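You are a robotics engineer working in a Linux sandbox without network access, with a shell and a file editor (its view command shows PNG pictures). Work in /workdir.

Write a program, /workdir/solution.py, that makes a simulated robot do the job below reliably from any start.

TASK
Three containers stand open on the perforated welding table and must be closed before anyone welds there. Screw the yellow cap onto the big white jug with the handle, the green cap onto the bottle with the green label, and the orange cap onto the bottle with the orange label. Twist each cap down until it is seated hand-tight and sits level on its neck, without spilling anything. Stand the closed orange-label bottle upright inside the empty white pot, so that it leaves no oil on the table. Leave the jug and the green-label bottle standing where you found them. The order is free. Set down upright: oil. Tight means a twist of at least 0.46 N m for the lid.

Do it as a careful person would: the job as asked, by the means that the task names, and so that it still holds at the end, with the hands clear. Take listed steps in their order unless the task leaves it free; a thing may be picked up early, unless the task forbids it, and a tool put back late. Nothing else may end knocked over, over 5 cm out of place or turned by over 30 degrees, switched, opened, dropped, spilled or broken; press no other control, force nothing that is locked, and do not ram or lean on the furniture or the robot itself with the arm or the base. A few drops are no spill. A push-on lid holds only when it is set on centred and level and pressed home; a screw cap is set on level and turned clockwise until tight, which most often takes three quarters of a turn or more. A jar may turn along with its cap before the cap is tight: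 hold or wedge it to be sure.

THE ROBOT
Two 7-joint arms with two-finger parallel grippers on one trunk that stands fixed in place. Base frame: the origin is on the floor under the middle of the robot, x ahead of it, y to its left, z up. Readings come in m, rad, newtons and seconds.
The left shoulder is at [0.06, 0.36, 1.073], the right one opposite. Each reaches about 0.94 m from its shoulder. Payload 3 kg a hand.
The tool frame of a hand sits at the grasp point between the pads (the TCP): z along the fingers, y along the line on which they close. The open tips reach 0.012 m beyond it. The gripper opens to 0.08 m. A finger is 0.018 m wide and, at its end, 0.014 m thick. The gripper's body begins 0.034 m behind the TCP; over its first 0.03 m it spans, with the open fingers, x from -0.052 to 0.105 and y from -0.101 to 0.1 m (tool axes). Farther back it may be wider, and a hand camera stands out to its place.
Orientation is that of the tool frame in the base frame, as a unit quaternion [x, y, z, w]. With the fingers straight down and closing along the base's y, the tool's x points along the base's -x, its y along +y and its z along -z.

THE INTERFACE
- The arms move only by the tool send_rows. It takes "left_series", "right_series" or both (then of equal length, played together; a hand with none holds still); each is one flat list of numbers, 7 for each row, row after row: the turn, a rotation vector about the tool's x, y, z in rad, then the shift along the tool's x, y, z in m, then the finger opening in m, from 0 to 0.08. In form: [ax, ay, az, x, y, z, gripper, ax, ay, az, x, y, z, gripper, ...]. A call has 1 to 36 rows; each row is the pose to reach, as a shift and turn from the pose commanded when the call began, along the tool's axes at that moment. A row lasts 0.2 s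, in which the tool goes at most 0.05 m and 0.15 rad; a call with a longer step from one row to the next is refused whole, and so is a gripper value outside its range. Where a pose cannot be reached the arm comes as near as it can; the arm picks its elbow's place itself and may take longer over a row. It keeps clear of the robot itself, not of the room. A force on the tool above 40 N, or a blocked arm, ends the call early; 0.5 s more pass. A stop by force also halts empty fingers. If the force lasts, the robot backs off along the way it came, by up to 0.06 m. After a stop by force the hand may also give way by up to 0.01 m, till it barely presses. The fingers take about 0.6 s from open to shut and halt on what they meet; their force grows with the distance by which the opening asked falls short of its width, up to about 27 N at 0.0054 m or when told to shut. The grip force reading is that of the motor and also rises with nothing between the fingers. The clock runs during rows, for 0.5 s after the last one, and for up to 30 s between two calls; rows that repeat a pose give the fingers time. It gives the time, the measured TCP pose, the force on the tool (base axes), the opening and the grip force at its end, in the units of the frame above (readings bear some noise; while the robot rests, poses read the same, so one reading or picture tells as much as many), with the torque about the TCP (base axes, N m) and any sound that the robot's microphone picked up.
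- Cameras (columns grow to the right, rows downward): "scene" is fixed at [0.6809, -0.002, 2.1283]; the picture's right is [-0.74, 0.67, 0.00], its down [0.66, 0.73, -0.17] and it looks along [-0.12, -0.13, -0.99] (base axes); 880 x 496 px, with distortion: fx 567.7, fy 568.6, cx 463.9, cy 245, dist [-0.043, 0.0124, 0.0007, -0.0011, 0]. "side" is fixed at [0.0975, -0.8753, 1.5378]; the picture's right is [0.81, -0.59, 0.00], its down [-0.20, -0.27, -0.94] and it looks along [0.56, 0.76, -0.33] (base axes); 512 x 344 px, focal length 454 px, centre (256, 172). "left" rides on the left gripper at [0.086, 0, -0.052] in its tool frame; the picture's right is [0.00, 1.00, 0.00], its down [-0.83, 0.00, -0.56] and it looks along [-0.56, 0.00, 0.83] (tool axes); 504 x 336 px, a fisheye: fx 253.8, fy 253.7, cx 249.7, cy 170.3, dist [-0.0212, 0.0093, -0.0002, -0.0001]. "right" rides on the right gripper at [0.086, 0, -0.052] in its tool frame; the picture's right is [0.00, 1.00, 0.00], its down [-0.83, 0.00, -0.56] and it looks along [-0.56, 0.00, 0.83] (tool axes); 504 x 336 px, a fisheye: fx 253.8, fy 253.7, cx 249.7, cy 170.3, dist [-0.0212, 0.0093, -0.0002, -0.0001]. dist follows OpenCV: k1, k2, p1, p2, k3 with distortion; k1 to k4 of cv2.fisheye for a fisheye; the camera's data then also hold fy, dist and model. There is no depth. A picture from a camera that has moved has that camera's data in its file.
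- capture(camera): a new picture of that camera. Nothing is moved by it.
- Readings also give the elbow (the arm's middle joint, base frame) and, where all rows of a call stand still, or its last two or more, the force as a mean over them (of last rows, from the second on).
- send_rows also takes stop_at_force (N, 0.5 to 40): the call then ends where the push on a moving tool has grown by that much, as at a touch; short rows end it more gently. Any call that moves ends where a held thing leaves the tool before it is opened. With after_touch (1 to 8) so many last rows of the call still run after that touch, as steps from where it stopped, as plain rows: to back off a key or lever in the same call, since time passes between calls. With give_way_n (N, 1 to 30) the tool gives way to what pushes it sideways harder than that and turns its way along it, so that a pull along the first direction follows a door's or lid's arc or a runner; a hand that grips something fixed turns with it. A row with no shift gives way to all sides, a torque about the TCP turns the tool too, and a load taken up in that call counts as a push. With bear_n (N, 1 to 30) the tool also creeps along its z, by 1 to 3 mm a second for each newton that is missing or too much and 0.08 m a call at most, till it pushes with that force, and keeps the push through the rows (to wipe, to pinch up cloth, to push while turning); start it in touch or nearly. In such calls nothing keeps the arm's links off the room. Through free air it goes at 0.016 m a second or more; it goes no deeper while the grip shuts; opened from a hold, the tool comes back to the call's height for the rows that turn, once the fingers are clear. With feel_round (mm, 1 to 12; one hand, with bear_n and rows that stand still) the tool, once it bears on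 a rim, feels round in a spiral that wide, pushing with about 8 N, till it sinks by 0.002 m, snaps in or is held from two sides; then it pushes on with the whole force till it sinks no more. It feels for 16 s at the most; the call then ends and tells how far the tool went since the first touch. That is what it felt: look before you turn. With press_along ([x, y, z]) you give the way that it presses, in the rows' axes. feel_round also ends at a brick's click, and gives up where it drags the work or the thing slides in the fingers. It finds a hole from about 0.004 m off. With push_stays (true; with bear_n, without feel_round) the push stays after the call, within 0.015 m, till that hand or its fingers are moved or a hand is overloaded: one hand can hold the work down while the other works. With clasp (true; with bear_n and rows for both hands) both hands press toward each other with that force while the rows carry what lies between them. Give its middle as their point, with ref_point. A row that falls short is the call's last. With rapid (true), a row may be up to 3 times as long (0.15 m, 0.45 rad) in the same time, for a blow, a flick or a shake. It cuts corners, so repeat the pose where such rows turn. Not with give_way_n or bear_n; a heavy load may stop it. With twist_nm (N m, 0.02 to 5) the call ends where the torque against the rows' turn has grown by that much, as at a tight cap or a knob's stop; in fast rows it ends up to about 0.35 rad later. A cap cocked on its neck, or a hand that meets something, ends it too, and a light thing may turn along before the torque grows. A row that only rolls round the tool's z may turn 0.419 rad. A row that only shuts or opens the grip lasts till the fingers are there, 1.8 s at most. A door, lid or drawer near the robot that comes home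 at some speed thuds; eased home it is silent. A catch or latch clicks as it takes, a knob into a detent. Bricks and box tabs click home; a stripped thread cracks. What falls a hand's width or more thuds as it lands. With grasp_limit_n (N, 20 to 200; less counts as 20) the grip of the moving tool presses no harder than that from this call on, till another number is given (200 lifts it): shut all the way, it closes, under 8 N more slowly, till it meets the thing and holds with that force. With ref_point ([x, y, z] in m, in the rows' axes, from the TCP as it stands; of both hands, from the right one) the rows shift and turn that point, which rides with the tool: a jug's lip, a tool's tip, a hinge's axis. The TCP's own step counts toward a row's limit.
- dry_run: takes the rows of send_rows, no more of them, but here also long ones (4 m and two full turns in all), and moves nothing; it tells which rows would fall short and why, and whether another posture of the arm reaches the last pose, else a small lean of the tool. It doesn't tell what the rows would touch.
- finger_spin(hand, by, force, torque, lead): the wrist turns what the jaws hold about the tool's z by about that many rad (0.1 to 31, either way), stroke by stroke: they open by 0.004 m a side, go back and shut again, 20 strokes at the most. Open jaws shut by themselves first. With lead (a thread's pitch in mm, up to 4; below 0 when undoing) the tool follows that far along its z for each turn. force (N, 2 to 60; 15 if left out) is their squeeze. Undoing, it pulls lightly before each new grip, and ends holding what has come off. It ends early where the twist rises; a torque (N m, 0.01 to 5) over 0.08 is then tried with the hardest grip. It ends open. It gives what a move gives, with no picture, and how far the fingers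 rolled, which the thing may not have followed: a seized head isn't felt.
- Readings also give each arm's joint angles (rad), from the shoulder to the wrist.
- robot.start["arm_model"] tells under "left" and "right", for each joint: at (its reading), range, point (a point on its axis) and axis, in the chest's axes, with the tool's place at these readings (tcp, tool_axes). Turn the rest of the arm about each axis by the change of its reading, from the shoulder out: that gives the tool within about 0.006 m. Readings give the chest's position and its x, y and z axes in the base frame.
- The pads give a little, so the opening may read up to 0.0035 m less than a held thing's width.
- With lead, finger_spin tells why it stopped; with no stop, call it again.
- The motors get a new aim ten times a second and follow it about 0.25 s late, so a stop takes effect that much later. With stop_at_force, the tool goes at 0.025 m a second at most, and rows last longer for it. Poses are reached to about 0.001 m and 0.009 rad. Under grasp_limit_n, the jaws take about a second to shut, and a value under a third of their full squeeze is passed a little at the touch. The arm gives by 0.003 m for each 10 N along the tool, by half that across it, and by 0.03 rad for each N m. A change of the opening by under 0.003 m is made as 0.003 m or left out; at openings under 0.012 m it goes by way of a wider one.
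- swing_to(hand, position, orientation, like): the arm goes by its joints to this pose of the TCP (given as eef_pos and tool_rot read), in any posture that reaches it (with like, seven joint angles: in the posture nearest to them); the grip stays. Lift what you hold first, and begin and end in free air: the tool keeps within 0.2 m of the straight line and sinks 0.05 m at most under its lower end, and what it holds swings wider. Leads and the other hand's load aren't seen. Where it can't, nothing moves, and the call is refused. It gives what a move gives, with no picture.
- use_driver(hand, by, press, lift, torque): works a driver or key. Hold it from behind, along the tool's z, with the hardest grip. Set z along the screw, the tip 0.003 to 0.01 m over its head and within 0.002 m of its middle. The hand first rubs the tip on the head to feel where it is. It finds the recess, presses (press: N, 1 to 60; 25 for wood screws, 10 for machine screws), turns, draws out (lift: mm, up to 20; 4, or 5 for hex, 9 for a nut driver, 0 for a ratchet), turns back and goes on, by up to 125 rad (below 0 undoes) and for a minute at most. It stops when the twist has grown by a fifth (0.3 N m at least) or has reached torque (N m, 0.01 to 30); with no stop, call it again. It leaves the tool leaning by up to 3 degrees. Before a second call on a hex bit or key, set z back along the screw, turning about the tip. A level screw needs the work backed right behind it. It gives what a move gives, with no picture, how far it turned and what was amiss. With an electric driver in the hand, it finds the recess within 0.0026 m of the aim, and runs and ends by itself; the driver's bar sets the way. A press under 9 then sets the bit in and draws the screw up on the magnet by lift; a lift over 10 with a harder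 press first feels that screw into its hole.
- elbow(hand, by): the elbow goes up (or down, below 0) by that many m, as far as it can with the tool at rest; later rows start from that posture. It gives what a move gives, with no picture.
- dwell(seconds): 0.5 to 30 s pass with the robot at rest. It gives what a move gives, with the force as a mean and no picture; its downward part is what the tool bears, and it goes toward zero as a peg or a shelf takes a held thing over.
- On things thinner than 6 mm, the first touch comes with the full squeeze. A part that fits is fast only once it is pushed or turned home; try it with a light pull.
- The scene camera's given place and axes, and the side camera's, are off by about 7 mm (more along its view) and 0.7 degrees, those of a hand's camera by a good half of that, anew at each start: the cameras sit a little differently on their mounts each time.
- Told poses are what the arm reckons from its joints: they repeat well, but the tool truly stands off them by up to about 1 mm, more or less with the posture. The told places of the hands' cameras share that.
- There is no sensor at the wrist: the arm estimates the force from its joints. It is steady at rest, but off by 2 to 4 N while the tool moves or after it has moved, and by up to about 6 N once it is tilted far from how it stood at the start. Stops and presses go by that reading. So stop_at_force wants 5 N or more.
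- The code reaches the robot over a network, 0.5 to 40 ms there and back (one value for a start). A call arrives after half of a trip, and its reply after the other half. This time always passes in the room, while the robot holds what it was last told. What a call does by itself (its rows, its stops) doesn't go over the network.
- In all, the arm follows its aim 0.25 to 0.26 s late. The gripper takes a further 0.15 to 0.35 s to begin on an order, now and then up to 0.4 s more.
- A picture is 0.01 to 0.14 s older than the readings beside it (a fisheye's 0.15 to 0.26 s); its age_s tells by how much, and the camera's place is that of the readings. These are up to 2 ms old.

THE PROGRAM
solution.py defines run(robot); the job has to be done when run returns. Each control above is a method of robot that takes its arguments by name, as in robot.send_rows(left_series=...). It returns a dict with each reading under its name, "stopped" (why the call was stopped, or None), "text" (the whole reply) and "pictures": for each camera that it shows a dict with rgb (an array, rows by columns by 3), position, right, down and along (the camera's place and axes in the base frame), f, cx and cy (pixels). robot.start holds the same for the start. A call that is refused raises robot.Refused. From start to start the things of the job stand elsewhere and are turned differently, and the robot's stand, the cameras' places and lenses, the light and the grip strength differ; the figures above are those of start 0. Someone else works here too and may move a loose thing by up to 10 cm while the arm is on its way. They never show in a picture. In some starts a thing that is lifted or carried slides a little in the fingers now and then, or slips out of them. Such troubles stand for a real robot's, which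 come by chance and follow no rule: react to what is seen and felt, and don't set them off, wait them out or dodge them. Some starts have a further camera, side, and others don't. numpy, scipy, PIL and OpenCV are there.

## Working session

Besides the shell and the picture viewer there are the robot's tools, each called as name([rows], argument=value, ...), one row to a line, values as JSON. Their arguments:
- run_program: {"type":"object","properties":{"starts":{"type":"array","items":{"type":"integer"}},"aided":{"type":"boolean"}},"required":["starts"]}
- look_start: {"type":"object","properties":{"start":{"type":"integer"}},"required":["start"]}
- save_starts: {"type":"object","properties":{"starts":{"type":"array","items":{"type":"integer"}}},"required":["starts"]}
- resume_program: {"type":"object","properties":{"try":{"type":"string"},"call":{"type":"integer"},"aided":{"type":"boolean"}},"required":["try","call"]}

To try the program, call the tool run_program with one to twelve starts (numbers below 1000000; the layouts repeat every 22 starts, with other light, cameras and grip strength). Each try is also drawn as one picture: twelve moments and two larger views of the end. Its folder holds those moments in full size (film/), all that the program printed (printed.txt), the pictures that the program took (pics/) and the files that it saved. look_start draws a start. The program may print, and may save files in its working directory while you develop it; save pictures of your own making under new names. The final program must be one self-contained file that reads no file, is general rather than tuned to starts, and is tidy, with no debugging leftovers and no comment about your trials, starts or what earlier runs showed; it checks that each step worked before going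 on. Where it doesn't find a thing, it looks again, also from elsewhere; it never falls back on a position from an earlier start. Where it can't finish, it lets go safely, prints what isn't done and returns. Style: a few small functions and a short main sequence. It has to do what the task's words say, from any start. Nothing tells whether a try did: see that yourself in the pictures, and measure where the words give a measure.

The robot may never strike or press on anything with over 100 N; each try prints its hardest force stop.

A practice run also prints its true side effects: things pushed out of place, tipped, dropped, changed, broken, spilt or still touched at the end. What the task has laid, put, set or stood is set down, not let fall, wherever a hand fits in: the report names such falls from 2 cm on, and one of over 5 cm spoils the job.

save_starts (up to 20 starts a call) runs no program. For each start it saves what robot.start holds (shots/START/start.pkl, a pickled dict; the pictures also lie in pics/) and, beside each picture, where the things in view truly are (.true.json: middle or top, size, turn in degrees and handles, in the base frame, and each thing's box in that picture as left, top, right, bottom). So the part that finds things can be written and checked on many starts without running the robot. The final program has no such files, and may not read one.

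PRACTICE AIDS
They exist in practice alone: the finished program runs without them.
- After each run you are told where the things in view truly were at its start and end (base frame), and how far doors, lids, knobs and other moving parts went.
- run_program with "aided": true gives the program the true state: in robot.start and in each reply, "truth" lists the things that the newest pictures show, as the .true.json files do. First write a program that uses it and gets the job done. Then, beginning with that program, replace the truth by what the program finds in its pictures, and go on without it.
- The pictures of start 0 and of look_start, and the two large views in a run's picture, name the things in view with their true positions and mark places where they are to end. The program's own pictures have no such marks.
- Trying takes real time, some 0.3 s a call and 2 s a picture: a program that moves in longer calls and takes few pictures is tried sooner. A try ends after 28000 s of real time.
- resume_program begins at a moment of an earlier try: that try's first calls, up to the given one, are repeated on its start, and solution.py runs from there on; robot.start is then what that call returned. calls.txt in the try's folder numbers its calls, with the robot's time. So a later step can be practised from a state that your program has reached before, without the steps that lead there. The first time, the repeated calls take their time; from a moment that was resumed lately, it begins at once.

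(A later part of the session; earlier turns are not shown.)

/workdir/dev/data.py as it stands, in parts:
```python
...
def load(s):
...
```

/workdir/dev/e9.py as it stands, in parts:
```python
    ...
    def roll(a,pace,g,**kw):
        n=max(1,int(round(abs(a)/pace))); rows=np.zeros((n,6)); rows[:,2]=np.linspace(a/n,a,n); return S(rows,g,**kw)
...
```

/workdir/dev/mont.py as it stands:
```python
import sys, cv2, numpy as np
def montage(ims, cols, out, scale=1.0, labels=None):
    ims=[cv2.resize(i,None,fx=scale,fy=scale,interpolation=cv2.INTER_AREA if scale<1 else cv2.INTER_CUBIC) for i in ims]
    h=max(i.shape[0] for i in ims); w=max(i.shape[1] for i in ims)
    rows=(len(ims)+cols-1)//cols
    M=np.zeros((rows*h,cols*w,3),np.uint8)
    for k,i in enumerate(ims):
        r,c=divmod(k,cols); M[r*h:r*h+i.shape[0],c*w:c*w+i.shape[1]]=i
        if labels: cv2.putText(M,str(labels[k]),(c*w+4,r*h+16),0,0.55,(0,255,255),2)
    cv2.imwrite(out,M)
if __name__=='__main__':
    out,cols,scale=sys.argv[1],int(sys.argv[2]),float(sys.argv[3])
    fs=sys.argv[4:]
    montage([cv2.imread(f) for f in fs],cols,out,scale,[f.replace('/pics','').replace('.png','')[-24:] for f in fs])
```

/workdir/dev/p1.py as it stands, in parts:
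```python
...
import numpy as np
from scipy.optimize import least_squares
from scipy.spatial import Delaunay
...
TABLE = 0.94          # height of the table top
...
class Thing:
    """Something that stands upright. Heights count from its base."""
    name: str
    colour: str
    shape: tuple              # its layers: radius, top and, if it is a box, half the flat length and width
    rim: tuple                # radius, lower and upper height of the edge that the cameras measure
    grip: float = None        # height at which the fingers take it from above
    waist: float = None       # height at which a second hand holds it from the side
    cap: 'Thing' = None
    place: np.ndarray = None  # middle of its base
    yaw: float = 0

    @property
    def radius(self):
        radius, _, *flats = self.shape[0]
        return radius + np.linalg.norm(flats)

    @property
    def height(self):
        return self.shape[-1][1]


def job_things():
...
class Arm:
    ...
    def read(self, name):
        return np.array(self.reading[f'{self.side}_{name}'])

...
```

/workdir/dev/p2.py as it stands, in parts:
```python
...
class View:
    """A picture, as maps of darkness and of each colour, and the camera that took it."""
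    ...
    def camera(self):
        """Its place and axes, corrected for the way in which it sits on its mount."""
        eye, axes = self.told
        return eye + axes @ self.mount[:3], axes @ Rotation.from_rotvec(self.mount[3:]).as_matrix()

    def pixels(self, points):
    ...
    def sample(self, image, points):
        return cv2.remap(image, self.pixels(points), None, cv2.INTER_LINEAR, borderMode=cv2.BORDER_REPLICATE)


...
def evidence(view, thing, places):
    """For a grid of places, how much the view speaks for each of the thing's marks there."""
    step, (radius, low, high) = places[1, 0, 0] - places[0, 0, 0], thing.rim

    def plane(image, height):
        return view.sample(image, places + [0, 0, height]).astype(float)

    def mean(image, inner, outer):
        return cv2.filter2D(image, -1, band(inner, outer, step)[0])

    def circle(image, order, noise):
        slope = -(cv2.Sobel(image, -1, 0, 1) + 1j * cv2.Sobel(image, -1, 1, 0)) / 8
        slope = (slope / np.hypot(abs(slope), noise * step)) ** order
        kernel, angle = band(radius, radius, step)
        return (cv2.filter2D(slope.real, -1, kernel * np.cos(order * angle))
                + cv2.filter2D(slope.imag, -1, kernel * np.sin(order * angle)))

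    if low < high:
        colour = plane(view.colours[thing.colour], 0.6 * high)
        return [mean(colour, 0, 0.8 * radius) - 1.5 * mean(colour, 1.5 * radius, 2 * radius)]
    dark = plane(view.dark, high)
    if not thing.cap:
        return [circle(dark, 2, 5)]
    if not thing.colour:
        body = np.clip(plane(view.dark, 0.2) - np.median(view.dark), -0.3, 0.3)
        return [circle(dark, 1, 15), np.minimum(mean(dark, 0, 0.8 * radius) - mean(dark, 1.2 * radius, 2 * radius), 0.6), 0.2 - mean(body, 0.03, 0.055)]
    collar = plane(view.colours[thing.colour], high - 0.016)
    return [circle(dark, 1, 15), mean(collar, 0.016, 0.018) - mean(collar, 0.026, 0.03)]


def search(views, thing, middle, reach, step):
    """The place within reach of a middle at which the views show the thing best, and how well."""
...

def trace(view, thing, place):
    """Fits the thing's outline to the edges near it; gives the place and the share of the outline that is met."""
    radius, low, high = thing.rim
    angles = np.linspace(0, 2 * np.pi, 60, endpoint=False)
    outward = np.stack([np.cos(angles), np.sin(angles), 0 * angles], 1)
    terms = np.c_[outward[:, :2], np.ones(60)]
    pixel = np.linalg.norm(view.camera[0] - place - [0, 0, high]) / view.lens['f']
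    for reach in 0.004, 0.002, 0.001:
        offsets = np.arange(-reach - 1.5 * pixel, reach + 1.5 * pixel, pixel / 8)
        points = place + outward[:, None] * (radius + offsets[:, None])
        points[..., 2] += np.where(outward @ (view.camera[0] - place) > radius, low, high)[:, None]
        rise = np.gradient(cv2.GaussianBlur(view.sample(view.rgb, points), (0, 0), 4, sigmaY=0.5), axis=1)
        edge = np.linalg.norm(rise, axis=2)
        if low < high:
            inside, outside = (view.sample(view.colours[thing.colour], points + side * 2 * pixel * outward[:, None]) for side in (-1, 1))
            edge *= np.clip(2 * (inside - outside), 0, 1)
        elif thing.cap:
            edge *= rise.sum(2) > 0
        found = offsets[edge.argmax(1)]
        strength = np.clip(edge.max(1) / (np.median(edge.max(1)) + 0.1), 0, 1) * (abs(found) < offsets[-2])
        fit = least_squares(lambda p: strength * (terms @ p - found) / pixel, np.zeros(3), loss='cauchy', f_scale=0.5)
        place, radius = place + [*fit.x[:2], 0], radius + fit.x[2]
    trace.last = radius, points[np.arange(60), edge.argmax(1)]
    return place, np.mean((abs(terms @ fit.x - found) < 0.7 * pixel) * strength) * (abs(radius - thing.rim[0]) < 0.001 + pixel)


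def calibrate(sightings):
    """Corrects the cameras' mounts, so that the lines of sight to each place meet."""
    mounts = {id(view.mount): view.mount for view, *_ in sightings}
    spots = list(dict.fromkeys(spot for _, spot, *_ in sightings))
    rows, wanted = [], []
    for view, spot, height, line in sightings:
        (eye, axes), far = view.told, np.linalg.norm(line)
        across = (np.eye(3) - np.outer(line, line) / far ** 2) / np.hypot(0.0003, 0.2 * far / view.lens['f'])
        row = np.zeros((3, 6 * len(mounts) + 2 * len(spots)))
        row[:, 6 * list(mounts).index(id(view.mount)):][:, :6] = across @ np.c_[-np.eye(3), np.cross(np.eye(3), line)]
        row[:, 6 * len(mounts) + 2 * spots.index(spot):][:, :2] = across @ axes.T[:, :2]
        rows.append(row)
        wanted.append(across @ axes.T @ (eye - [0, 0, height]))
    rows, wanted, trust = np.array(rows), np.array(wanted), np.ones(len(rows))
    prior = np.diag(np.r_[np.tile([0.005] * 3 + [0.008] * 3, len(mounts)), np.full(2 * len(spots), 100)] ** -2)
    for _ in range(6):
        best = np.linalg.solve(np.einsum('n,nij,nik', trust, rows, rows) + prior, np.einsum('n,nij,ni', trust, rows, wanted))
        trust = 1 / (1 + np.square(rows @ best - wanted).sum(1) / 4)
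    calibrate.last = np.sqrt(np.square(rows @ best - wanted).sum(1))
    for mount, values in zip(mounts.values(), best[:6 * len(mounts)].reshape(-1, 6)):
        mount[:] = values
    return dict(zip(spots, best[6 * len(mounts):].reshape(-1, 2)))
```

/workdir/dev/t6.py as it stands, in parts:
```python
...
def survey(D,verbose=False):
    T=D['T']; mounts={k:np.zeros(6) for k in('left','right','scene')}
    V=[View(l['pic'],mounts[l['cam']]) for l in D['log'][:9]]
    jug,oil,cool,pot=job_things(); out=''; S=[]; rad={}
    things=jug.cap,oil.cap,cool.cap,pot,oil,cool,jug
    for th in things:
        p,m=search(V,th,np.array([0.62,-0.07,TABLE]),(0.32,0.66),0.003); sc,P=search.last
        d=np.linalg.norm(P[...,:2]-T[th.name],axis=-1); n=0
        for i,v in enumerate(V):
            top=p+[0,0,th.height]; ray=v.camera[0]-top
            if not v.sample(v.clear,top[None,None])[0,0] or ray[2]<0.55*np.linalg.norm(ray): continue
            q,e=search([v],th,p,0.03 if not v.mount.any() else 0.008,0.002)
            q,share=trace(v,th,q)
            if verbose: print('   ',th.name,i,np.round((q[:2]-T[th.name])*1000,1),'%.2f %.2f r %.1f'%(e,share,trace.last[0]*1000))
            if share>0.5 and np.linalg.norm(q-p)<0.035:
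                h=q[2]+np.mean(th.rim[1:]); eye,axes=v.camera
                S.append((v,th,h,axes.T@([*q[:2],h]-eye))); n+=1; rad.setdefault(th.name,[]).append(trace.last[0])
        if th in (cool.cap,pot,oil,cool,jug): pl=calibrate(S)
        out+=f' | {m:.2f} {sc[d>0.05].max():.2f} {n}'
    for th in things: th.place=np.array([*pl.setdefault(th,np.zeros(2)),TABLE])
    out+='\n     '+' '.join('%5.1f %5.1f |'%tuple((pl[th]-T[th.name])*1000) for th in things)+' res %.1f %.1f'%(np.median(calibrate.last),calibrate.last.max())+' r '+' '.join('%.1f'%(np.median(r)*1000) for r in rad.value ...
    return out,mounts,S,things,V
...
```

```bash
cd /workdir/dev && cp p2.py p2_old.py && cp p1.py p1_old.py && python3 - <<'E'
s=open('p2.py').read()
a=s.index('def trace('); b=s.index('def calibrate(')
s=s[:a]+'''RING = np.array([[np.cos(angle), np.sin(angle), 0] for angle in np.linspace(0, 2 * np.pi, 60, endpoint=False)])


@dataclass
class Fit:
    """An outline laid over a picture, and the share of it that lies on edges."""
    place: np.ndarray
    tilt: float
    radius: float
    share: float = 0


def edges(view, thing, line, normals, reach):
    """How many pixels outside each point of a line the thing's edge is seen, and how clearly."""
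    offsets = np.arange(-reach - 1.5, reach + 1.5, 0.125, np.float32)

    def profiles(image, aside=0):
        return cv2.remap(image, line[:, None] + normals[:, None] * (offsets[:, None] + aside), None, cv2.INTER_LINEAR)

    rise = np.gradient(cv2.GaussianBlur(profiles(view.rgb), (0, 0), 4, sigmaY=0.5), axis=1)
    edge = np.linalg.norm(rise, axis=2)
    if thing.solid:
        edge *= np.clip(2 * (profiles(view.colours[thing.colour], -2) - profiles(view.colours[thing.colour], 2)), 0, 1)
    elif thing.cap:
        edge *= rise.sum(2) > 0
    found = offsets[edge.argmax(1)]
    return found, np.clip(edge.max(1) / (np.median(edge.max(1)) + 0.1), 0, 1) * (abs(found) < offsets[-2])


def trace(view, thing, guess, hinge=None):
    """Fits the place and radius of a thing that stands, or the place and tilt of one that hangs on a hinge."""
    size, low, high = thing.rim
    rims, values = np.r_[RING + [0, 0, low], RING + [0, 0, high]], np.r_[guess.place, guess.tilt, guess.radius]
    pixel = np.linalg.norm(view.camera[0] - guess.place - [0, 0, high]) / view.lens['f']
    stands = hinge is None
    steps = 0.0001 * np.diag([1, 1, 1, 50, 1])[[0, 1, 4] if stands else [0, 1, 2, 3]]

    def project(spots, values):
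        turn = Rotation.from_rotvec(np.zeros(3) if stands else values[3] * hinge)
        return view.pixels(values[:3] + turn.apply(spots * [values[4], values[4], 1]))

    for reach in (0.003, 0.0015, 0.0007) if stands else (0.009, 0.004, 0.0015, 0.0007):
        corners = project(rims, values)
        hull = cv2.convexHull(corners, returnPoints=False).ravel()
        hull = np.r_[hull, hull[0]]
        run = np.r_[0, np.linalg.norm(np.diff(corners[hull], axis=0), axis=1).cumsum()]
        spots = interp1d(run, rims[hull], axis=0)(np.linspace(0, run[-1], 60, endpoint=False))
        line = project(spots, values)
        normals = (np.roll(line, -1, 0) - np.roll(line, 1, 0))[:, ::-1] * np.float32([1, -1])
        normals /= np.linalg.norm(normals, axis=1, keepdims=True)
        found, clarity = edges(view, thing, line, normals, reach / pixel)
        rates = np.stack([((project(spots, values + step) - line) * normals).sum(1) for step in steps], 1)
        counts = least_squares(lambda counts: np.r_[clarity * (rates @ counts - found), 0.001 * counts],
                               np.zeros(len(steps)), loss='cauchy', f_scale=max(0.5, 0.1 * reach / pixel)).x
        values = values + counts @ steps
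    trace.last = line + normals * found[:, None]
    share = np.mean(clarity * (abs(rates @ counts - found) < 0.7)) * (abs(values[4] - size) < 0.001 + pixel)
    return Fit(values[:3], *values[3:], share)


def locate(view, thing, near, reach):
    """Where a view shows a thing that stands within reach of a place."""
    place, _ = search([view], thing, near, reach, 0.002)
    away = (place - view.camera[0]) * [1, 1, 0] / (view.camera[0][2] - place[2] - thing.height)
    starts = [place] if thing.solid else [place, place + 0.009 * away, near]
    return max((trace(view, thing, Fit(start, 0, thing.rim[0])) for start in starts), key=lambda fit: fit.share)


'''+s[b:]
s=s.replace("    if low < high:\n        colour = plane(view.colours[thing.colour], 0.6 * high)","    if thing.solid:\n        colour = plane(view.colours[thing.colour], 0.4 * low + 0.6 * high)")
open('p2.py','w').write(s)
s=open('p1.py').read()
s=s.replace("from scipy.optimize","from scipy.interpolate import interp1d\nfrom scipy.optimize")
s=s.replace('''    @property
    def height(self):''','''    @property
    def solid(self):
        """Whether its top is a cap, not an open mouth."""
        return self.rim[1] < self.rim[2]

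    @property
    def height(self):''')
open('p1.py','w').write(s)
s=open('t6.py').read()
s=s.replace('''            q,e=search([v],th,p,0.03 if not v.mount.any() else 0.008,0.002)
            q,share=trace(v,th,q)
''','''            f=locate(v,th,p,0.03 if not v.mount.any() else 0.008); q,share,e=f.place,f.share,0
''').replace("trace.last[0]","f.radius")
open('t6.py','w').write(s)
E
export OMP_NUM_THREADS=1; (python3 t6.py q $(seq 44 54) > o1.txt &  python3 t6.py q $(seq 55 65) > o2.txt; wait); cat o1.txt o2.txt
```

```text
44  | 0.84 0.21 8 | 0.77 0.48 9 | 0.82 0.15 9 | 0.68 0.21 7 | 0.46 0.24 2 | 0.37 0.11 5 | 0.49 0.33 3
       1.2   1.6 |   0.9   1.8 |   0.8   1.5 |   0.1   1.8 |   0.5   2.1 |   1.0   1.7 |   1.4   2.1 | res 0.8 4.1 r 23.5 18.4 18.6 56.9 14.0 13.9 20.7 3.3
45  | 0.84 0.06 8 | 0.88 0.47 9 | 0.86 0.07 8 | 0.61 0.22 7 | 0.51 0.21 5 | 0.30 0.12 6 | 0.51 0.37 2
      -0.9  -0.8 |  -1.2  -0.3 |  -1.5  -0.3 |  -1.6   0.1 |  -0.6  -0.3 |  -1.3  -0.2 |   0.2  -0.9 | res 0.7 3.9 r 23.3 18.3 18.3 59.0 13.4 13.7 21.0 3.4
46  | 0.90 0.30 8 | 0.85 0.52 9 | 0.83 0.13 9 | 0.57 0.23 8 | 0.49 0.24 5 | 0.37 0.10 5 | 0.54 0.36 4
      -0.5   0.1 |  -0.7   0.2 |  -0.7   0.0 |  -1.1  -0.4 |  -0.9   0.7 |  -0.8   0.3 |   0.1   1.2 | res 0.7 9.4 r 23.1 18.3 18.2 57.3 13.7 13.8 20.7 3.5
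47  | 0.78 0.15 7 | 0.69 0.45 9 | 0.70 0.12 9 | 0.57 0.21 9 | 0.53 0.23 7 | 0.34 0.16 4 | 0.53 0.35 4
       1.1   0.1 |   1.0   0.5 |   1.0   0.4 |   0.4   0.6 |   0.8   0.3 |   0.7   0.4 |   0.4   0.2 | res 0.7 25.9 r 23.2 18.4 18.6 57.4 13.6 13.5 20.7 3.4
48  | 0.74 0.11 9 | 0.72 0.43 9 | 0.71 0.13 9 | 0.63 0.22 8 | 0.56 0.21 7 | 0.33 0.18 4 | 0.53 0.34 4
      -0.7   0.8 |  -0.5   1.2 |  -0.6   1.5 |  -1.2   1.6 |   0.1   0.7 |   0.2   1.1 |  -0.2   0.3 | res 0.9 24.6 r 23.5 18.4 18.4 57.3 13.8 13.7 20.6 3.5
49  | 0.91 0.19 7 | 0.88 0.50 9 | 0.87 0.13 9 | 0.59 0.20 7 | 0.46 0.24 5 | 0.35 0.19 5 | 0.51 0.37 4
       0.2   0.1 |   0.3   0.5 |   0.4   0.6 |  -0.2   1.8 |   0.7   0.3 |   0.4   0.4 |   0.2  -0.3 | res 0.7 3.3 r 23.2 18.3 18.3 57.5 13.5 13.9 20.8 3.4
50  | 0.72 0.18 8 | 0.80 0.53 9 | 0.76 0.19 9 | 0.64 0.23 7 | 0.43 0.23 5 | 0.37 0.09 2 | 0.53 0.35 3
      -1.1  -1.0 |  -1.1  -0.8 |  -1.2  -0.9 |  -1.2  -0.5 |  -0.7  -0.4 |  -0.6  -0.2 |  -0.3  -0.5 | res 0.6 8.2 r 23.6 18.6 18.8 57.1 13.5 14.0 20.8 3.3
51  | 0.92 0.14 7 | 0.92 0.54 9 | 0.66 0.08 6 | 0.55 0.26 7 | 0.54 0.21 7 | 0.35 0.11 6 | 0.50 0.33 3
      -0.2  -0.6 |  -0.4  -0.2 |  -0.4  -0.0 |  -2.3   1.2 |  -0.1  -0.5 |  -1.0   0.5 |   0.4  -0.6 | res 0.7 23.8 r 23.3 18.3 18.5 57.7 13.7 13.8 21.3 3.6
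52  | 0.96 0.05 9 | 0.94 0.52 9 | 0.93 0.14 9 | 0.59 0.22 5 | 0.51 0.23 6 | 0.38 0.10 3 | 0.51 0.32 3
       1.0  -0.2 |   0.7   0.1 |   0.5  -0.1 |  -1.0  -0.5 |   1.2  -0.2 |   1.1   0.2 |   1.5  -0.5 | res 0.9 3.8 r 23.2 18.5 18.6 57.1 14.0 13.6 21.0 3.4
53  | 0.80 0.15 8 | 0.80 0.45 9 | 0.81 0.20 9 | 0.61 0.23 6 | 0.42 0.22 3 | 0.37 0.11 2 | 0.54 0.34 2
       0.0  -0.9 |  -0.2  -1.0 |  -0.2  -1.3 |  -1.0  -1.5 |  -0.7  -0.8 |  -0.5  -1.1 |  -7.7   1.7 | res 0.7 15.6 r 23.3 18.4 18.4 57.0 13.9 13.8 21.0 3.4
54  | 0.93 0.17 8 | 0.90 0.43 9 | 0.89 0.14 9 | 0.62 0.20 5 | 0.37 0.20 3 | 0.34 0.19 5 | 0.50 0.38 3
      -0.4  -0.2 |  -0.2  -0.1 |   0.2  -0.6 |   0.2  -0.7 |  -0.6  -0.8 |   0.8  -1.0 |  -1.4   1.1 | res 0.7 21.2 r 23.1 18.1 18.1 58.2 13.6 13.5 20.7 3.3
55  | 0.93 0.07 9 | 0.90 0.54 9 | 0.89 0.10 9 | 0.61 0.25 6 | 0.46 0.21 5 | 0.32 0.11 4 | 0.51 0.34 4
      -0.8   0.6 |  -0.9   0.8 |  -1.1   0.5 |  -1.6   1.3 |  -0.7   0.5 |  -0.4   0.3 |  -0.2   0.7 | res 0.6 2.1 r 23.1 18.4 18.4 57.3 13.6 13.8 20.9 3.4
56  | 0.64 0.18 7 | 0.73 0.34 9 | 0.71 0.17 9 | 0.65 0.20 6 | 0.45 0.18 5 | 0.35 0.13 3 | 0.55 0.37 3
       1.1  -1.0 |   1.0  -0.8 |   0.8  -0.7 |  -1.1  -0.0 |   0.9  -0.7 |   1.0  -0.4 |   1.3  -0.6 | res 0.7 20.8 r 23.6 18.7 18.7 57.5 13.5 13.9 20.7 3.3
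57  | 0.92 0.07 9 | 0.88 0.50 9 | 0.87 0.15 9 | 0.64 0.21 4 | 0.50 0.26 7 | 0.32 0.13 4 | 0.49 0.34 4
      -0.6  -1.0 |  -0.4  -0.9 |  -0.3  -1.0 |  -0.0  -0.3 |  -0.2  -0.9 |   0.4  -1.1 |  -0.1   0.6 | res 0.8 2.4 r 23.2 18.2 18.4 57.4 13.5 13.5 20.8 3.2
58  | 0.90 0.16 7 | 0.86 0.50 9 | 0.88 0.10 9 | 0.61 0.22 5 | 0.53 0.20 7 | 0.37 0.10 7 | 0.54 0.37 4
       1.1   0.7 |   0.5   0.8 |   0.3   0.7 |  -0.7   1.4 |   0.0   0.8 |  -0.3   1.2 |   1.4   1.9 | res 0.9 3.7 r 23.0 18.4 18.0 56.9 13.6 13.6 20.7 3.3
59  | 0.81 0.29 8 | 0.77 0.42 9 | 0.76 0.13 9 | 0.67 0.24 8 | 0.39 0.24 3 | 0.36 0.12 5 | 0.52 0.32 2
       0.4  -0.5 |   0.5  -0.2 |   0.9  -0.1 |   0.8   0.5 |   1.0  -0.6 |   0.9  -0.3 |  -0.3  -0.3 | res 0.6 4.6 r 23.1 18.2 18.2 57.2 13.6 13.9 20.9 3.5
60  | 0.91 0.11 7 | 0.93 0.45 9 | 0.92 0.13 9 | 0.62 0.22 7 | 0.59 0.21 7 | 0.26 0.11 3 | 0.53 0.34 4
      -0.8   0.5 |  -0.6   1.1 |  -0.5   1.0 |  -1.2   1.1 |  -0.5   0.7 |  -0.5   0.8 |  -0.2   1.0 | res 0.7 3.5 r 22.9 18.1 18.0 57.3 13.4 13.3 20.7 3.5
61  | 0.85 0.14 9 | 0.78 0.47 9 | 0.79 0.17 9 | 0.68 0.21 6 | 0.47 0.18 7 | 0.33 0.15 6 | 0.53 0.34 3
      -0.9  -0.3 |  -0.9  -0.2 |  -0.8  -0.4 |  -1.6  -0.1 |  -0.7  -0.3 |  -0.7  -0.4 |  -0.3   0.1 | res 0.5 4.3 r 23.0 18.2 18.4 57.4 13.8 13.3 20.8 3.5
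62  | 0.64 0.12 9 | 0.77 0.50 9 | 0.86 0.16 9 | 0.61 0.21 5 | 0.54 0.20 7 | 0.36 0.09 5 | 0.48 0.36 3
      -1.1   0.3 |  -1.0   0.0 |  -1.0  -0.3 |  -1.1  -0.7 |  -1.0   0.1 |  -1.0   0.1 |  -1.1   0.9 | res 0.9 3.2 r 22.7 18.2 18.1 57.0 13.7 13.5 20.7 3.6
63  | 0.78 0.46 7 | 0.76 0.44 9 | 0.75 0.11 9 | 0.69 0.22 5 | 0.56 0.22 7 | 0.36 0.12 5 | 0.51 0.34 4
       0.2  -0.6 |   0.1  -0.6 |   0.2  -0.5 |  -0.4   1.0 |   0.4  -0.7 |   0.3  -0.3 |   0.1  -1.2 | res 0.7 23.0 r 23.3 18.4 18.4 57.8 14.0 14.2 20.8 3.4
64  | 0.90 0.04 9 | 0.86 0.52 9 | 0.75 0.08 8 | 0.53 0.21 4 | 0.50 0.17 5 | 0.30 0.12 2 | 0.52 0.33 4
       0.5   0.5 |   0.4   0.8 |   0.3   0.6 |  -0.3   0.8 |   0.1   0.3 |  -0.2   0.0 |   0.2   0.2 | res 0.7 3.6 r 23.0 18.1 18.3 57.2 13.8 13.7 20.8 3.3
65  | 0.58 0.20 9 | 0.80 0.43 9 | 0.83 0.15 9 | 0.64 0.23 7 | 0.52 0.25 5 | 0.33 0.10 5 | 0.51 0.36 4
      -2.6   1.6 |  -1.9   1.6 |  -1.0   1.3 |   0.1   0.3 |  -1.3   0.8 |  -0.5   0.8 |  -3.3   1.7 | res 1.2 6.5 r 23.3 18.0 18.1 57.7 13.6 13.9 20.5 3.4
```

```bash
cd /workdir/dev && export OMP_NUM_THREADS=1; python3 t6.py v 53 47 54 63| grep -E "jug" ; python3 t6.py v 65; cat > t14.py <<'E'
import data,sys,pickle
from t6 import *
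from mont import montage
ims=[]; name=sys.argv[1]
for s in map(int,sys.argv[2:]):
    D=data.load(s); T=D['T']; out,mounts,S,things,V=survey(D)
    th=[t for t in things if t.name==name][0]; p=np.array([*T[name],TABLE])
    for i,v in enumerate(V):
            top=p+[0,0,th.height]; ray=v.camera[0]-top
            if not v.sample(v.clear,top[None,None])[0,0] or ray[2]<0.55*np.linalg.norm(ray): continue
            f=locate(v,th,p,0.008); trace(v,th,f)
            u=v.pixels(p+[0,0,th.rim[2]]); h=int(2*th.rim[0]/np.linalg.norm(ray)*v.lens['f']); u0=np.round(u).astype(int)-h; k=300/(2*h)
            im=cv2.resize(np.pad(v.lens['rgb'],((99,99),(99,99),(0,0)))[u0[1]+99:u0[1]+99+2*h,u0[0]+99:u0[0]+99+2*h,::-1],(300,300),interpolation=cv2.INTER_CUBIC)
            for q in trace.last: cv2.circle(im,tuple(np.round((q-u0+0.5)*k-0.5).astype(int).tolist()),1,(0,0,255),-1)
            cv2.putText(im,f'{s}/{i} {np.round((f.place-p)[:2]*1000,1)} {f.share:.2f}',(3,15),0,0.5,(0,255,255),1)
            ims.append(im)
montage(ims[:30],6,'m1.png',1)
E
python3 t14.py jug 53 47 54 63 65 59
```

```text
    jug 0 [-0.  -1.4] 0.00 0.78 r 21.1
    jug 6 [-8.4  1.9] 0.00 0.79 r 21.0
    jug 0 [-0.9 -0.4] 0.00 0.73 r 21.2
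    jug 5 [0.6 0.2] 0.00 0.82 r 20.8
    jug 6 [0.4 0.2] 0.00 0.74 r 20.7
    jug 7 [-2.8 15.2] 0.00 0.68 r 19.8
    jug 0 [-2.1  0.2] 0.00 0.84 r 20.7
    jug 6 [-1.   1.3] 0.00 0.76 r 20.8
    jug 7 [-11.4  12.4] 0.00 0.81 r 20.2
    jug 0 [ 0.6 -2.4] 0.00 0.82 r 21.0
    jug 5 [-15.6   4. ] 0.00 0.67 r 20.5
    jug 6 [ 0.1 -1.2] 0.00 0.80 r 20.8
    jug 7 [-0.4 -0.7] 0.00 0.79 r 20.8
    yellow cap 0 [-1.3  5.4] 0.00 0.89 r 23.8
    yellow cap 1 [4.  1.9] 0.00 0.88 r 23.1
    yellow cap 2 [-2.9 -2.2] 0.00 0.76 r 23.3
    yellow cap 3 [4.8 4.8] 0.00 0.91 r 23.4
    yellow cap 4 [0.7 7.8] 0.00 0.83 r 23.1
    yellow cap 5 [-11.3   3.3] 0.00 0.52 r 23.3
    yellow cap 6 [-7.7 -4.7] 0.00 0.53 r 24.3
    yellow cap 7 [-7.1  5.5] 0.00 0.86 r 23.4
    yellow cap 8 [-0.8 11.4] 0.00 0.92 r 22.7
    orange cap 0 [-1.3  4.6] 0.00 0.97 r 19.0
    orange cap 1 [3.8 1.3] 0.00 0.82 r 17.7
    orange cap 2 [-2.  -1.6] 0.00 0.86 r 17.8
    orange cap 3 [5.4 3.8] 0.00 0.88 r 18.0
    orange cap 4 [1.4 6.2] 0.00 0.96 r 18.3
    orange cap 5 [-11.7   0.4] 0.00 0.79 r 17.8
    orange cap 6 [ -6.8 -10. ] 0.00 0.88 r 17.5
    orange cap 7 [-6.6  3.9] 0.00 0.91 r 18.3
    orange cap 8 [-0.7  9.1] 0.00 0.95 r 18.2
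    green cap 0 [-1.8  3.5] 0.00 0.94 r 19.0
    green cap 1 [ 5.4 -0.3] 0.00 0.74 r 18.4
    green cap 2 [-1.2 -2.9] 0.00 0.71 r 18.0
    green cap 3 [6.5 2.1] 0.00 0.91 r 18.1
    green cap 4 [2.4 4.5] 0.00 0.91 r 18.8
    green cap 5 [-11.9  -1.5] 0.00 0.85 r 17.5
    green cap 6 [ -6.1 -12.5] 0.00 0.83 r 17.8
    green cap 7 [-5.9  2.9] 0.00 0.91 r 18.0
    green cap 8 [0.3 6.2] 0.00 0.95 r 18.5
    pot 0 [-2.  -1.2] 0.00 0.65 r 57.3
    pot 1 [0.4 0.8] 0.00 0.65 r 58.2
    pot 2 [0.7 0.1] 0.00 0.71 r 56.8
    pot 3 [2.1 3.3] 0.00 0.61 r 57.7
    pot 4 [ 0.3 -0.3] 0.00 0.91 r 58.2
    pot 7 [-0.6 -0.7] 0.00 0.93 r 58.8
    pot 8 [-3.1 -3.5] 0.00 0.89 r 57.6
    orange-label bottle 0 [-2.3  1. ] 0.00 0.95 r 13.8
    orange-label bottle 3 [-0.4  2.9] 0.00 0.96 r 13.6
    orange-label bottle 4 [-2.2  2.2] 0.00 0.96 r 14.2
    orange-label bottle 6 [-2.1 -2.3] 0.00 0.91 r 13.2
    orange-label bottle 7 [-2.9 -0.2] 0.00 0.91 r 13.4
    green-label bottle 0 [-1.   0.6] 0.00 0.95 r 13.7
    green-label bottle 3 [0.6 2. ] 0.00 0.92 r 13.9
    green-label bottle 4 [-1.   1.7] 0.00 0.95 r 14.3
    green-label bottle 7 [-1.1 -0.4] 0.00 0.91 r 13.2
    green-label bottle 8 [-1.  -0.2] 0.00 0.96 r 14.0
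    jug 0 [-4.2  1.8] 0.00 0.77 r 21.2
    jug 5 [-7.8  3. ] 0.00 0.82 r 20.1
    jug 6 [-4.1  0.6] 0.00 0.91 r 20.5
    jug 7 [-3.4  5.4] 0.00 0.88 r 20.4
65  | 0.58 0.20 9 | 0.80 0.43 9 | 0.83 0.15 9 | 0.64 0.23 7 | 0.52 0.25 5 | 0.33 0.10 5 | 0.51 0.36 4
      -2.6   1.6 |  -1.9   1.6 |  -1.0   1.3 |   0.1   0.3 |  -1.3   0.8 |  -0.5   0.8 |  -3.3   1.7 | res 1.2 6.5 r 23.3 18.0 18.1 57.7 13.6 13.9 20.5 2.6
```

View /workdir/dev/m1.png

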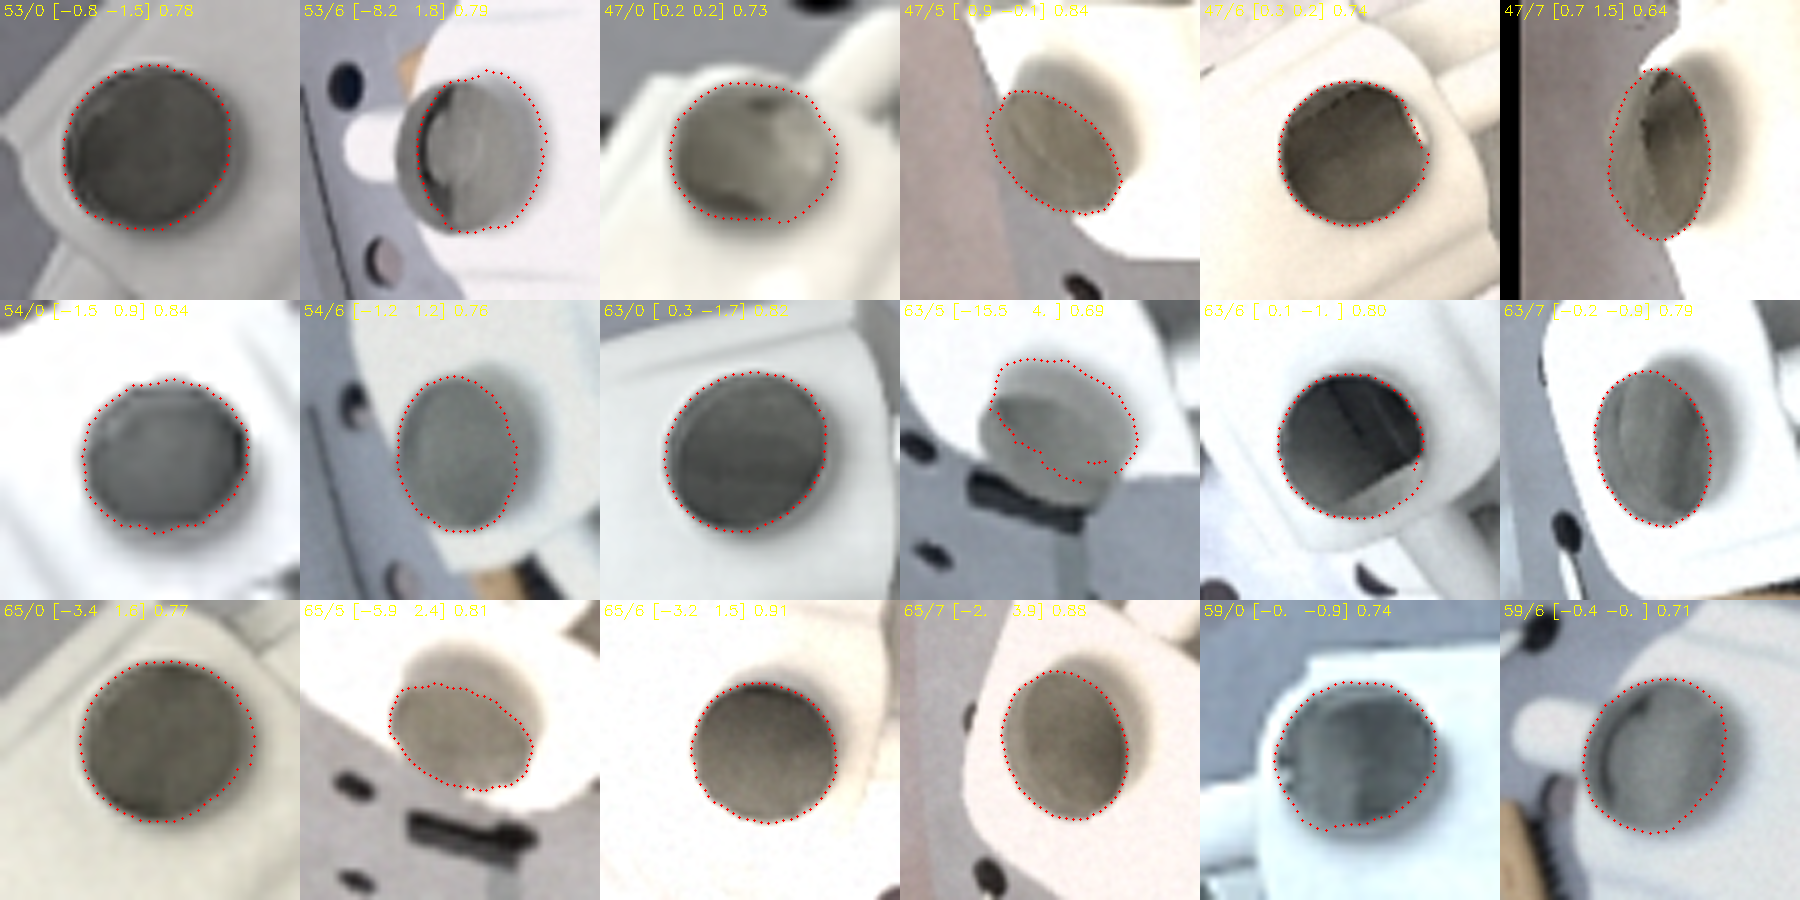

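```bash
cd /workdir/dev && cat > t15.py <<'E'
import data,sys,pickle
from t6 import *
np.set_printoptions(precision=1,suppress=True,floatmode='fixed')
def lid(l,p):
    L=[t for t in l['truth'] if t['name']=='lid']
    t=min(L,key=lambda t:np.linalg.norm(np.array(t['centre'])-p)); return np.array(t['centre']),t['tilt']
for s in map(int,sys.argv[1:]):
    D=data.load(s); T=D['T']; out,mounts,S,things,V=survey(D)
    L={l['tag']:l for l in D['log']}
    for ves in things[4:]:
        cap=ves.cap
        if 'hand over '+cap.name not in L: continue
        a,b,c=(L[k+cap.name] for k in('sight ','hand taken ','hand over ')); cam=a['cam']
        va,vb,vc=(View(l['pic'],mounts[cam]) for l in(a,b,c)); spot=object(); m0=mounts[cam].copy()
        fa=locate(va,cap,cap.place,0.015); fb=trace(vb,cap,Fit(fa.place,0,cap.rim[0]))
        for v,f in(va,fa),(vb,fb):
            h=TABLE+np.mean(cap.rim[1:]); eye,axes=v.camera; S.append((v,spot,h,axes.T@([*f.place[:2],h]-eye)))
        calibrate(S); d0=(fb.place-fa.place)[:2]
        fa=trace(va,cap,fa); fb=trace(vb,cap,fb)
        Rb,Rc=(Rotation.from_quat(l['read'][cam+'_tool_rot']) for l in(b,c)); pb,pc=(np.array(l['read'][cam+'_eef_pos']) for l in(b,c))
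        g=pc+(Rc*Rb.inv()).apply(fb.place-pb); hinge=Rc.apply([0,1,0])
        fc=trace(vc,cap,Fit(g,0,fb.radius),hinge)
        fn=locate(vc,ves,ves.place,0.02)
        mid=fc.place+Rotation.from_rotvec(fc.tilt*hinge).apply([0,0,cap.height/2]); tc,tt=lid(c,mid)
        yaw=np.arctan2(-hinge[0],hinge[1]); B=Rotation.from_euler('z',-yaw)
        err=B.apply([*((fn.place-mid)[:2]-(T[ves.name]-tc[:2])),0])
        print(s,cap.name[0],'d0',B.apply([*d0,0])[:2]*1000,'d1',B.apply(fb.place-fa.place)[:2]*1000,'sh %.2f %.2f %.2f %.2f'%(fa.share,fb.share,fc.share,fn.share),'r %.1f %.1f %.1f'%(fa.radius*1000,fb.radius*1000,fn.radius*1000),'slide',B.apply(fc.place-g)*1000,'%.1f'%np.degrees(fc.tilt),'true %.1f'%((tc[2]-g[2]-cap.height/2)*1000),tt,'ERR',err[:2]*1000,flush=True)
E
export OMP_NUM_THREADS=1; (python3 t15.py $(seq 44 54) > o1.txt &  python3 t15.py $(seq 55 65) > o2.txt; wait); cat o1.txt o2.txt | sort -k2,2 -s
```

```text
44 g d0 [ 0.3 -0.8] d1 [ 0.2 -0.7] sh 0.67 0.53 0.54 0.85 r 18.7 18.4 14.7 slide [-0.7  0.2  0.7] 2.1 true 0.4 0 ERR [0.6 0.1]
45 g d0 [-0.2  0.3] d1 [-0.1  0.3] sh 0.79 0.67 0.58 0.57 r 18.6 18.6 14.7 slide [-0.5  0.2 -0.1] 1.7 true 0.6 0 ERR [0.3 0.0]
46 g d0 [-0.2 -1.6] d1 [-0.2 -1.5] sh 0.76 0.54 0.62 0.81 r 18.4 18.2 14.8 slide [-0.4  0.2  0.4] 1.6 true 0.2 0 ERR [ 1.2 -0.2]
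47 g d0 [ 1.0 -0.5] d1 [ 0.3 -0.4] sh 0.71 0.48 0.58 0.89 r 18.7 18.4 14.6 slide [-1.5  0.2  0.7] 2.2 true -0.1 1 ERR [ 2.4 -0.2]
55 g d0 [0.2 0.8] d1 [0.2 0.8] sh 0.67 0.53 0.65 0.89 r 18.7 18.4 14.7 slide [-0.7 -0.1  0.4] 1.2 true -0.3 0 ERR [ 1.0 -0.5]
56 g d0 [ 2.0 -1.9] d1 [ 0.7 -1.8] sh 0.68 0.53 0.77 0.87 r 18.5 19.0 14.6 slide [0.5 0.2 0.1] 3.0 true -0.3 4 ERR [-0.5  0.4]
57 g d0 [0.3 0.3] d1 [0.2 0.3] sh 0.62 0.57 0.62 0.91 r 18.6 18.5 14.6 slide [ 0.6 -0.3 -0.0] 1.0 true 0.4 0 ERR [-0.1  0.2]
58 g d0 [-0.0  0.3] d1 [-0.0  0.3] sh 0.67 0.65 0.57 0.93 r 18.6 18.3 14.5 slide [-0.1 -0.6 -0.3] 0.1 true -0.5 0 ERR [-0.4  0.0]
59 g d0 [-0.6 -0.2] d1 [-0.5 -0.2] sh 0.76 0.57 0.52 0.86 r 18.5 18.5 14.7 slide [-0.3 -0.1  1.0] 0.8 true 0.1 0 ERR [1.3 0.1]
60 g d0 [ 0.3 -0.6] d1 [ 0.3 -0.6] sh 0.78 0.64 0.64 0.85 r 18.5 18.5 14.7 slide [-1.8  0.5  1.1] 2.4 true -0.5 0 ERR [ 1.1 -0.2]
61 g d0 [ 0.6 -0.1] d1 [ 0.5 -0.1] sh 0.66 0.60 0.54 0.91 r 18.6 18.5 14.4 slide [-0.4 -0.3  0.4] 1.7 true -0.2 0 ERR [-0.0 -0.2]
62 g d0 [-0.1  0.5] d1 [-0.0  0.4] sh 0.64 0.63 0.57 0.87 r 18.7 18.4 14.7 slide [-0.5 -0.4 -1.2] 1.2 true -1.8 1 ERR [ 0.6 -0.3]
63 g d0 [0.1 1.1] d1 [0.0 1.1] sh 0.73 0.64 0.55 0.84 r 18.6 18.5 14.8 slide [-1.1 -0.1 -0.5] 2.0 true -1.0 0 ERR [ 1.5 -0.6]
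64 g d0 [0.2 0.3] d1 [0.1 0.3] sh 0.72 0.69 0.64 0.87 r 18.4 18.4 14.6 slide [-0.9 -0.5  0.5] 1.1 true -0.0 0 ERR [0.4 0.2]
65 g d0 [-0.2  0.8] d1 [-0.0  0.8] sh 0.65 0.57 0.58 0.66 r 18.4 17.9 14.7 slide [-1.0 -0.2  0.6] 2.8 true -0.3 0 ERR [1.1 0.4]
44 o d0 [0.1 0.1] d1 [0.1 0.1] sh 0.63 0.75 0.65 0.79 r 18.7 18.4 14.5 slide [-0.8  0.2  0.4] 0.5 true 0.3 0 ERR [ 1.0 -0.1]
45 o d0 [1.4 0.4] d1 [0.5 0.4] sh 0.54 0.64 0.47 0.92 r 18.5 18.5 14.5 slide [-0.1 -0.1  0.3] 0.5 true 0.1 0 ERR [0.4 0.5]
46 o d0 [ 0.4 -0.8] d1 [ 0.3 -0.8] sh 0.67 0.66 0.64 0.79 r 18.5 18.3 14.7 slide [-0.9 -0.4  0.3] 1.5 true -0.5 0 ERR [ 0.8 -0.6]
47 o d0 [ 0.1 -0.3] d1 [ 0.1 -0.3] sh 0.63 0.68 0.62 0.88 r 18.5 18.3 14.7 slide [-0.8 -0.3  0.5] 1.3 true -0.1 0 ERR [ 0.5 -0.1]
48 o d0 [ 0.5 -0.1] d1 [ 0.4 -0.1] sh 0.70 0.60 0.59 0.84 r 18.6 18.6 15.0 slide [ 0.4  0.1 -0.5] 0.4 true -0.5 0 ERR [-0.5  0.4]
55 o d0 [-0.2  0.4] d1 [-0.1  0.4] sh 0.65 0.62 0.61 0.89 r 18.7 18.3 14.7 slide [-0.8  0.6  1.0] 1.4 true -0.2 0 ERR [ 1.1 -0.0]
56 o d0 [3.2 0.3] d1 [1.0 0.1] sh 0.68 0.66 0.62 0.91 r 18.7 19.1 14.7 slide [0.0 0.3 0.5] 0.5 true -0.2 0 ERR [-0.8 -0.2]
57 o d0 [0.7 0.6] d1 [0.6 0.6] sh 0.61 0.60 0.59 0.85 r 18.6 18.5 14.7 slide [-1.1 -0.3 -2.2] 1.9 true -2.5 0 ERR [0.4 0.2]
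58 o d0 [ 0.5 -1.1] d1 [ 0.4 -1.1] sh 0.66 0.58 0.62 0.76 r 18.6 18.5 14.8 slide [-0.6 -0.2  0.2] 1.1 true 0.5 0 ERR [ 0.4 -0.4]
59 o d0 [2.4 1.0] d1 [0.2 0.9] sh 0.50 0.29 0.63 0.87 r 18.5 18.6 14.6 slide [-1.0 -0.3  0.2] 0.4 true -0.2 0 ERR [1.1 0.1]
60 o d0 [-0.2 -0.3] d1 [-0.1 -0.3] sh 0.80 0.56 0.63 0.89 r 18.5 18.6 14.8 slide [-0.4  0.2  0.2] 1.4 true -0.2 0 ERR [0.5 0.5]
61 o d0 [-0.4  0.0] d1 [-0.3  0.0] sh 0.64 0.57 0.58 0.76 r 18.7 18.4 15.2 slide [-0.2 -0.2  0.3] 1.1 true 0.3 0 ERR [ 0.6 -0.1]
62 o d0 [-0.1 -0.6] d1 [-0.1 -0.5] sh 0.66 0.57 0.59 0.85 r 18.5 18.3 14.7 slide [-1.2  0.0  1.1] 2.2 true -0.2 1 ERR [ 1.2 -0.5]
63 o d0 [-0.1  0.7] d1 [-0.1  0.7] sh 0.69 0.68 0.60 0.85 r 18.7 18.4 14.7 slide [-0.5  0.2 -2.9] 0.8 true -3.8 1 ERR [ 0.5 -0.4]
64 o d0 [-0.2 -0.2] d1 [-0.1 -0.2] sh 0.69 0.64 0.64 0.81 r 18.6 18.6 14.6 slide [ 0.0  0.2 -1.5] 1.3 true -1.6 1 ERR [-0.1 -0.4]
65 o d0 [-0.2 -1.0] d1 [-0.1 -0.9] sh 0.64 0.60 0.65 0.74 r 18.4 18.0 14.7 slide [-1.1  0.1  0.3] 2.9 true 0.3 0 ERR [1.3 0.4]
44 y d0 [ 1.4 -0.0] d1 [ 1.2 -0.1] sh 0.74 0.62 0.75 0.89 r 23.5 24.1 20.9 slide [ 0.9 -0.1 -0.7] -2.0 true 0.3 0 ERR [-1.4 -0.5]
46 y d0 [ 0.9 -0.4] d1 [ 0.8 -0.4] sh 0.78 0.68 0.78 0.94 r 23.3 23.7 20.8 slide [ 0.3  0.3 -0.2] -1.5 true -0.1 0 ERR [-0.2  0.2]
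47 y d0 [0.7 0.3] d1 [0.6 0.3] sh 0.77 0.58 0.84 0.89 r 23.4 23.8 20.9 slide [ 0.5 -0.8 -0.6] -2.0 true 0.0 0 ERR [-0.6  0.4]
55 y d0 [0.7 0.2] d1 [0.6 0.2] sh 0.83 0.65 0.78 0.89 r 23.4 23.8 20.9 slide [ 0.5 -0.0 -0.1] -1.2 true -0.1 0 ERR [-0.2  0.1]
56 y d0 [2.3 0.6] d1 [1.8 0.6] sh 0.77 0.00 0.00 0.72 r 23.5 24.4 20.9 slide [ 0.9 -0.1 -1.1] -2.2 true 0.4 0 ERR [-2.4 -0.0]
58 y d0 [ 2.2 -0.7] d1 [ 2.0 -0.7] sh 0.78 0.59 0.82 0.82 r 23.5 24.2 20.9 slide [ 1.0  0.1 -0.8] -2.8 true 0.3 0 ERR [-1.2 -0.1]
59 y d0 [ 1.4 -0.2] d1 [ 1.2 -0.2] sh 0.68 0.65 0.80 0.90 r 23.5 24.2 20.9 slide [ 1.0  0.5 -0.6] -2.3 true -0.2 0 ERR [-1.6 -0.3]
60 y d0 [ 4.5 -0.6] d1 [ 4.1 -0.6] sh 0.72 0.00 0.00 0.85 r 23.8 24.7 20.9 slide [ 0.2 -0.1 -0.9] -3.6 true 0.2 0 ERR [-3.3 -0.2]
61 y d0 [ 1.1 -0.1] d1 [ 1.0 -0.1] sh 0.83 0.69 0.77 0.92 r 23.5 24.0 20.9 slide [ 0.3  0.2 -1.0] -2.2 true -0.6 0 ERR [-0.4 -0.5]
62 y d0 [0.5 0.1] d1 [0.5 0.1] sh 0.76 0.64 0.81 0.92 r 23.4 23.8 20.8 slide [ 0.6  0.2 -0.9] -1.7 true 0.1 0 ERR [-0.7  0.1]
63 y d0 [1.4 0.6] d1 [1.2 0.5] sh 0.76 0.63 0.74 0.87 r 23.5 24.0 20.9 slide [ 0.9 -0.2 -1.0] -2.1 true 0.1 0 ERR [-0.6  0.3]
64 y d0 [ 1.5 -0.1] d1 [ 1.3 -0.1] sh 0.82 0.58 0.79 0.87 r 23.4 24.0 20.9 slide [ 0.2 -0.3 -0.3] -1.1 true 0.6 0 ERR [-1.0  0.1]
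65 y d0 [0.5 0.8] d1 [0.4 0.7] sh 0.84 0.60 0.82 0.89 r 23.2 23.2 20.6 slide [ 0.1  0.2 -0.4] -0.4 true -0.4 0 ERR [-0.3 -0.3]Traceback (most recent call last):
  File "/workdir/dev/t15.py", line 24, in <module>
    mid=fc.place+Rotation.from_rotvec(fc.tilt*hinge).apply([0,0,cap.height/2]); tc,tt=lid(c,mid)
                                                                                      ~~~^^^^^^^
  File "/workdir/dev/t15.py", line 6, in lid
    t=min(L,key=lambda t:np.linalg.norm(np.array(t['centre'])-p)); return np.array(t['centre']),t['tilt']
ValueError: min() iterable argument is empty
```

```bash
cd /workdir/dev && cat > t16.py <<'E'
import data,sys,pickle
exec(open('p1.py').read()+open('p2.py').read())
from mont import montage
M=pickle.load(open('mounts.pkl','rb')); ims=[]
jug,oil,cool,pot=job_things()
for s,cap in (46,jug.cap),(60,jug.cap),(46,oil.cap),(59,oil.cap),(45,cool.cap),(46,cool.cap):
    D=data.load(s); L={l['tag']:l for l in D['log']}
    for k in 'hand taken ','hand over ':
        l=L[k+cap.name]; v=View(l['pic'],M[s,l['cam']]); R=Rotation.from_quat(l['read'][l['cam']+'_tool_rot'])
        p=np.array(l['read'][l['cam']+'_eef_pos'])-[0,0,cap.grip]
        f=trace(v,cap,Fit(p,0,cap.rim[0]),R.apply([0,1,0]))
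        u0=np.array([172,170]); k=4
        im=cv2.resize(l['pic']['rgb'][170:310,172:332,::-1],None,fx=k,fy=k,interpolation=cv2.INTER_CUBIC)
        im=(255*(im/255)**0.6).astype(np.uint8)
        for q in trace.last: cv2.circle(im,tuple(np.round((q-u0+0.5)*k-0.5).astype(int).tolist()),2,(0,0,255),-1)
        for h in cap.rim[1:]: cv2.polylines(im,[np.round((v.pixels(f.place+Rotation.from_rotvec(f.tilt*R.apply([0,1,0])).apply(RING*cap.rim[0]+[0,0,h]))-u0+.5)*k-.5).astype(np.int32)],True,(255,255,255),1)
        ims.append(im)
montage(ims,4,'m1.png',0.75)
E
python3 t16.py
```

```text
(no output)
```

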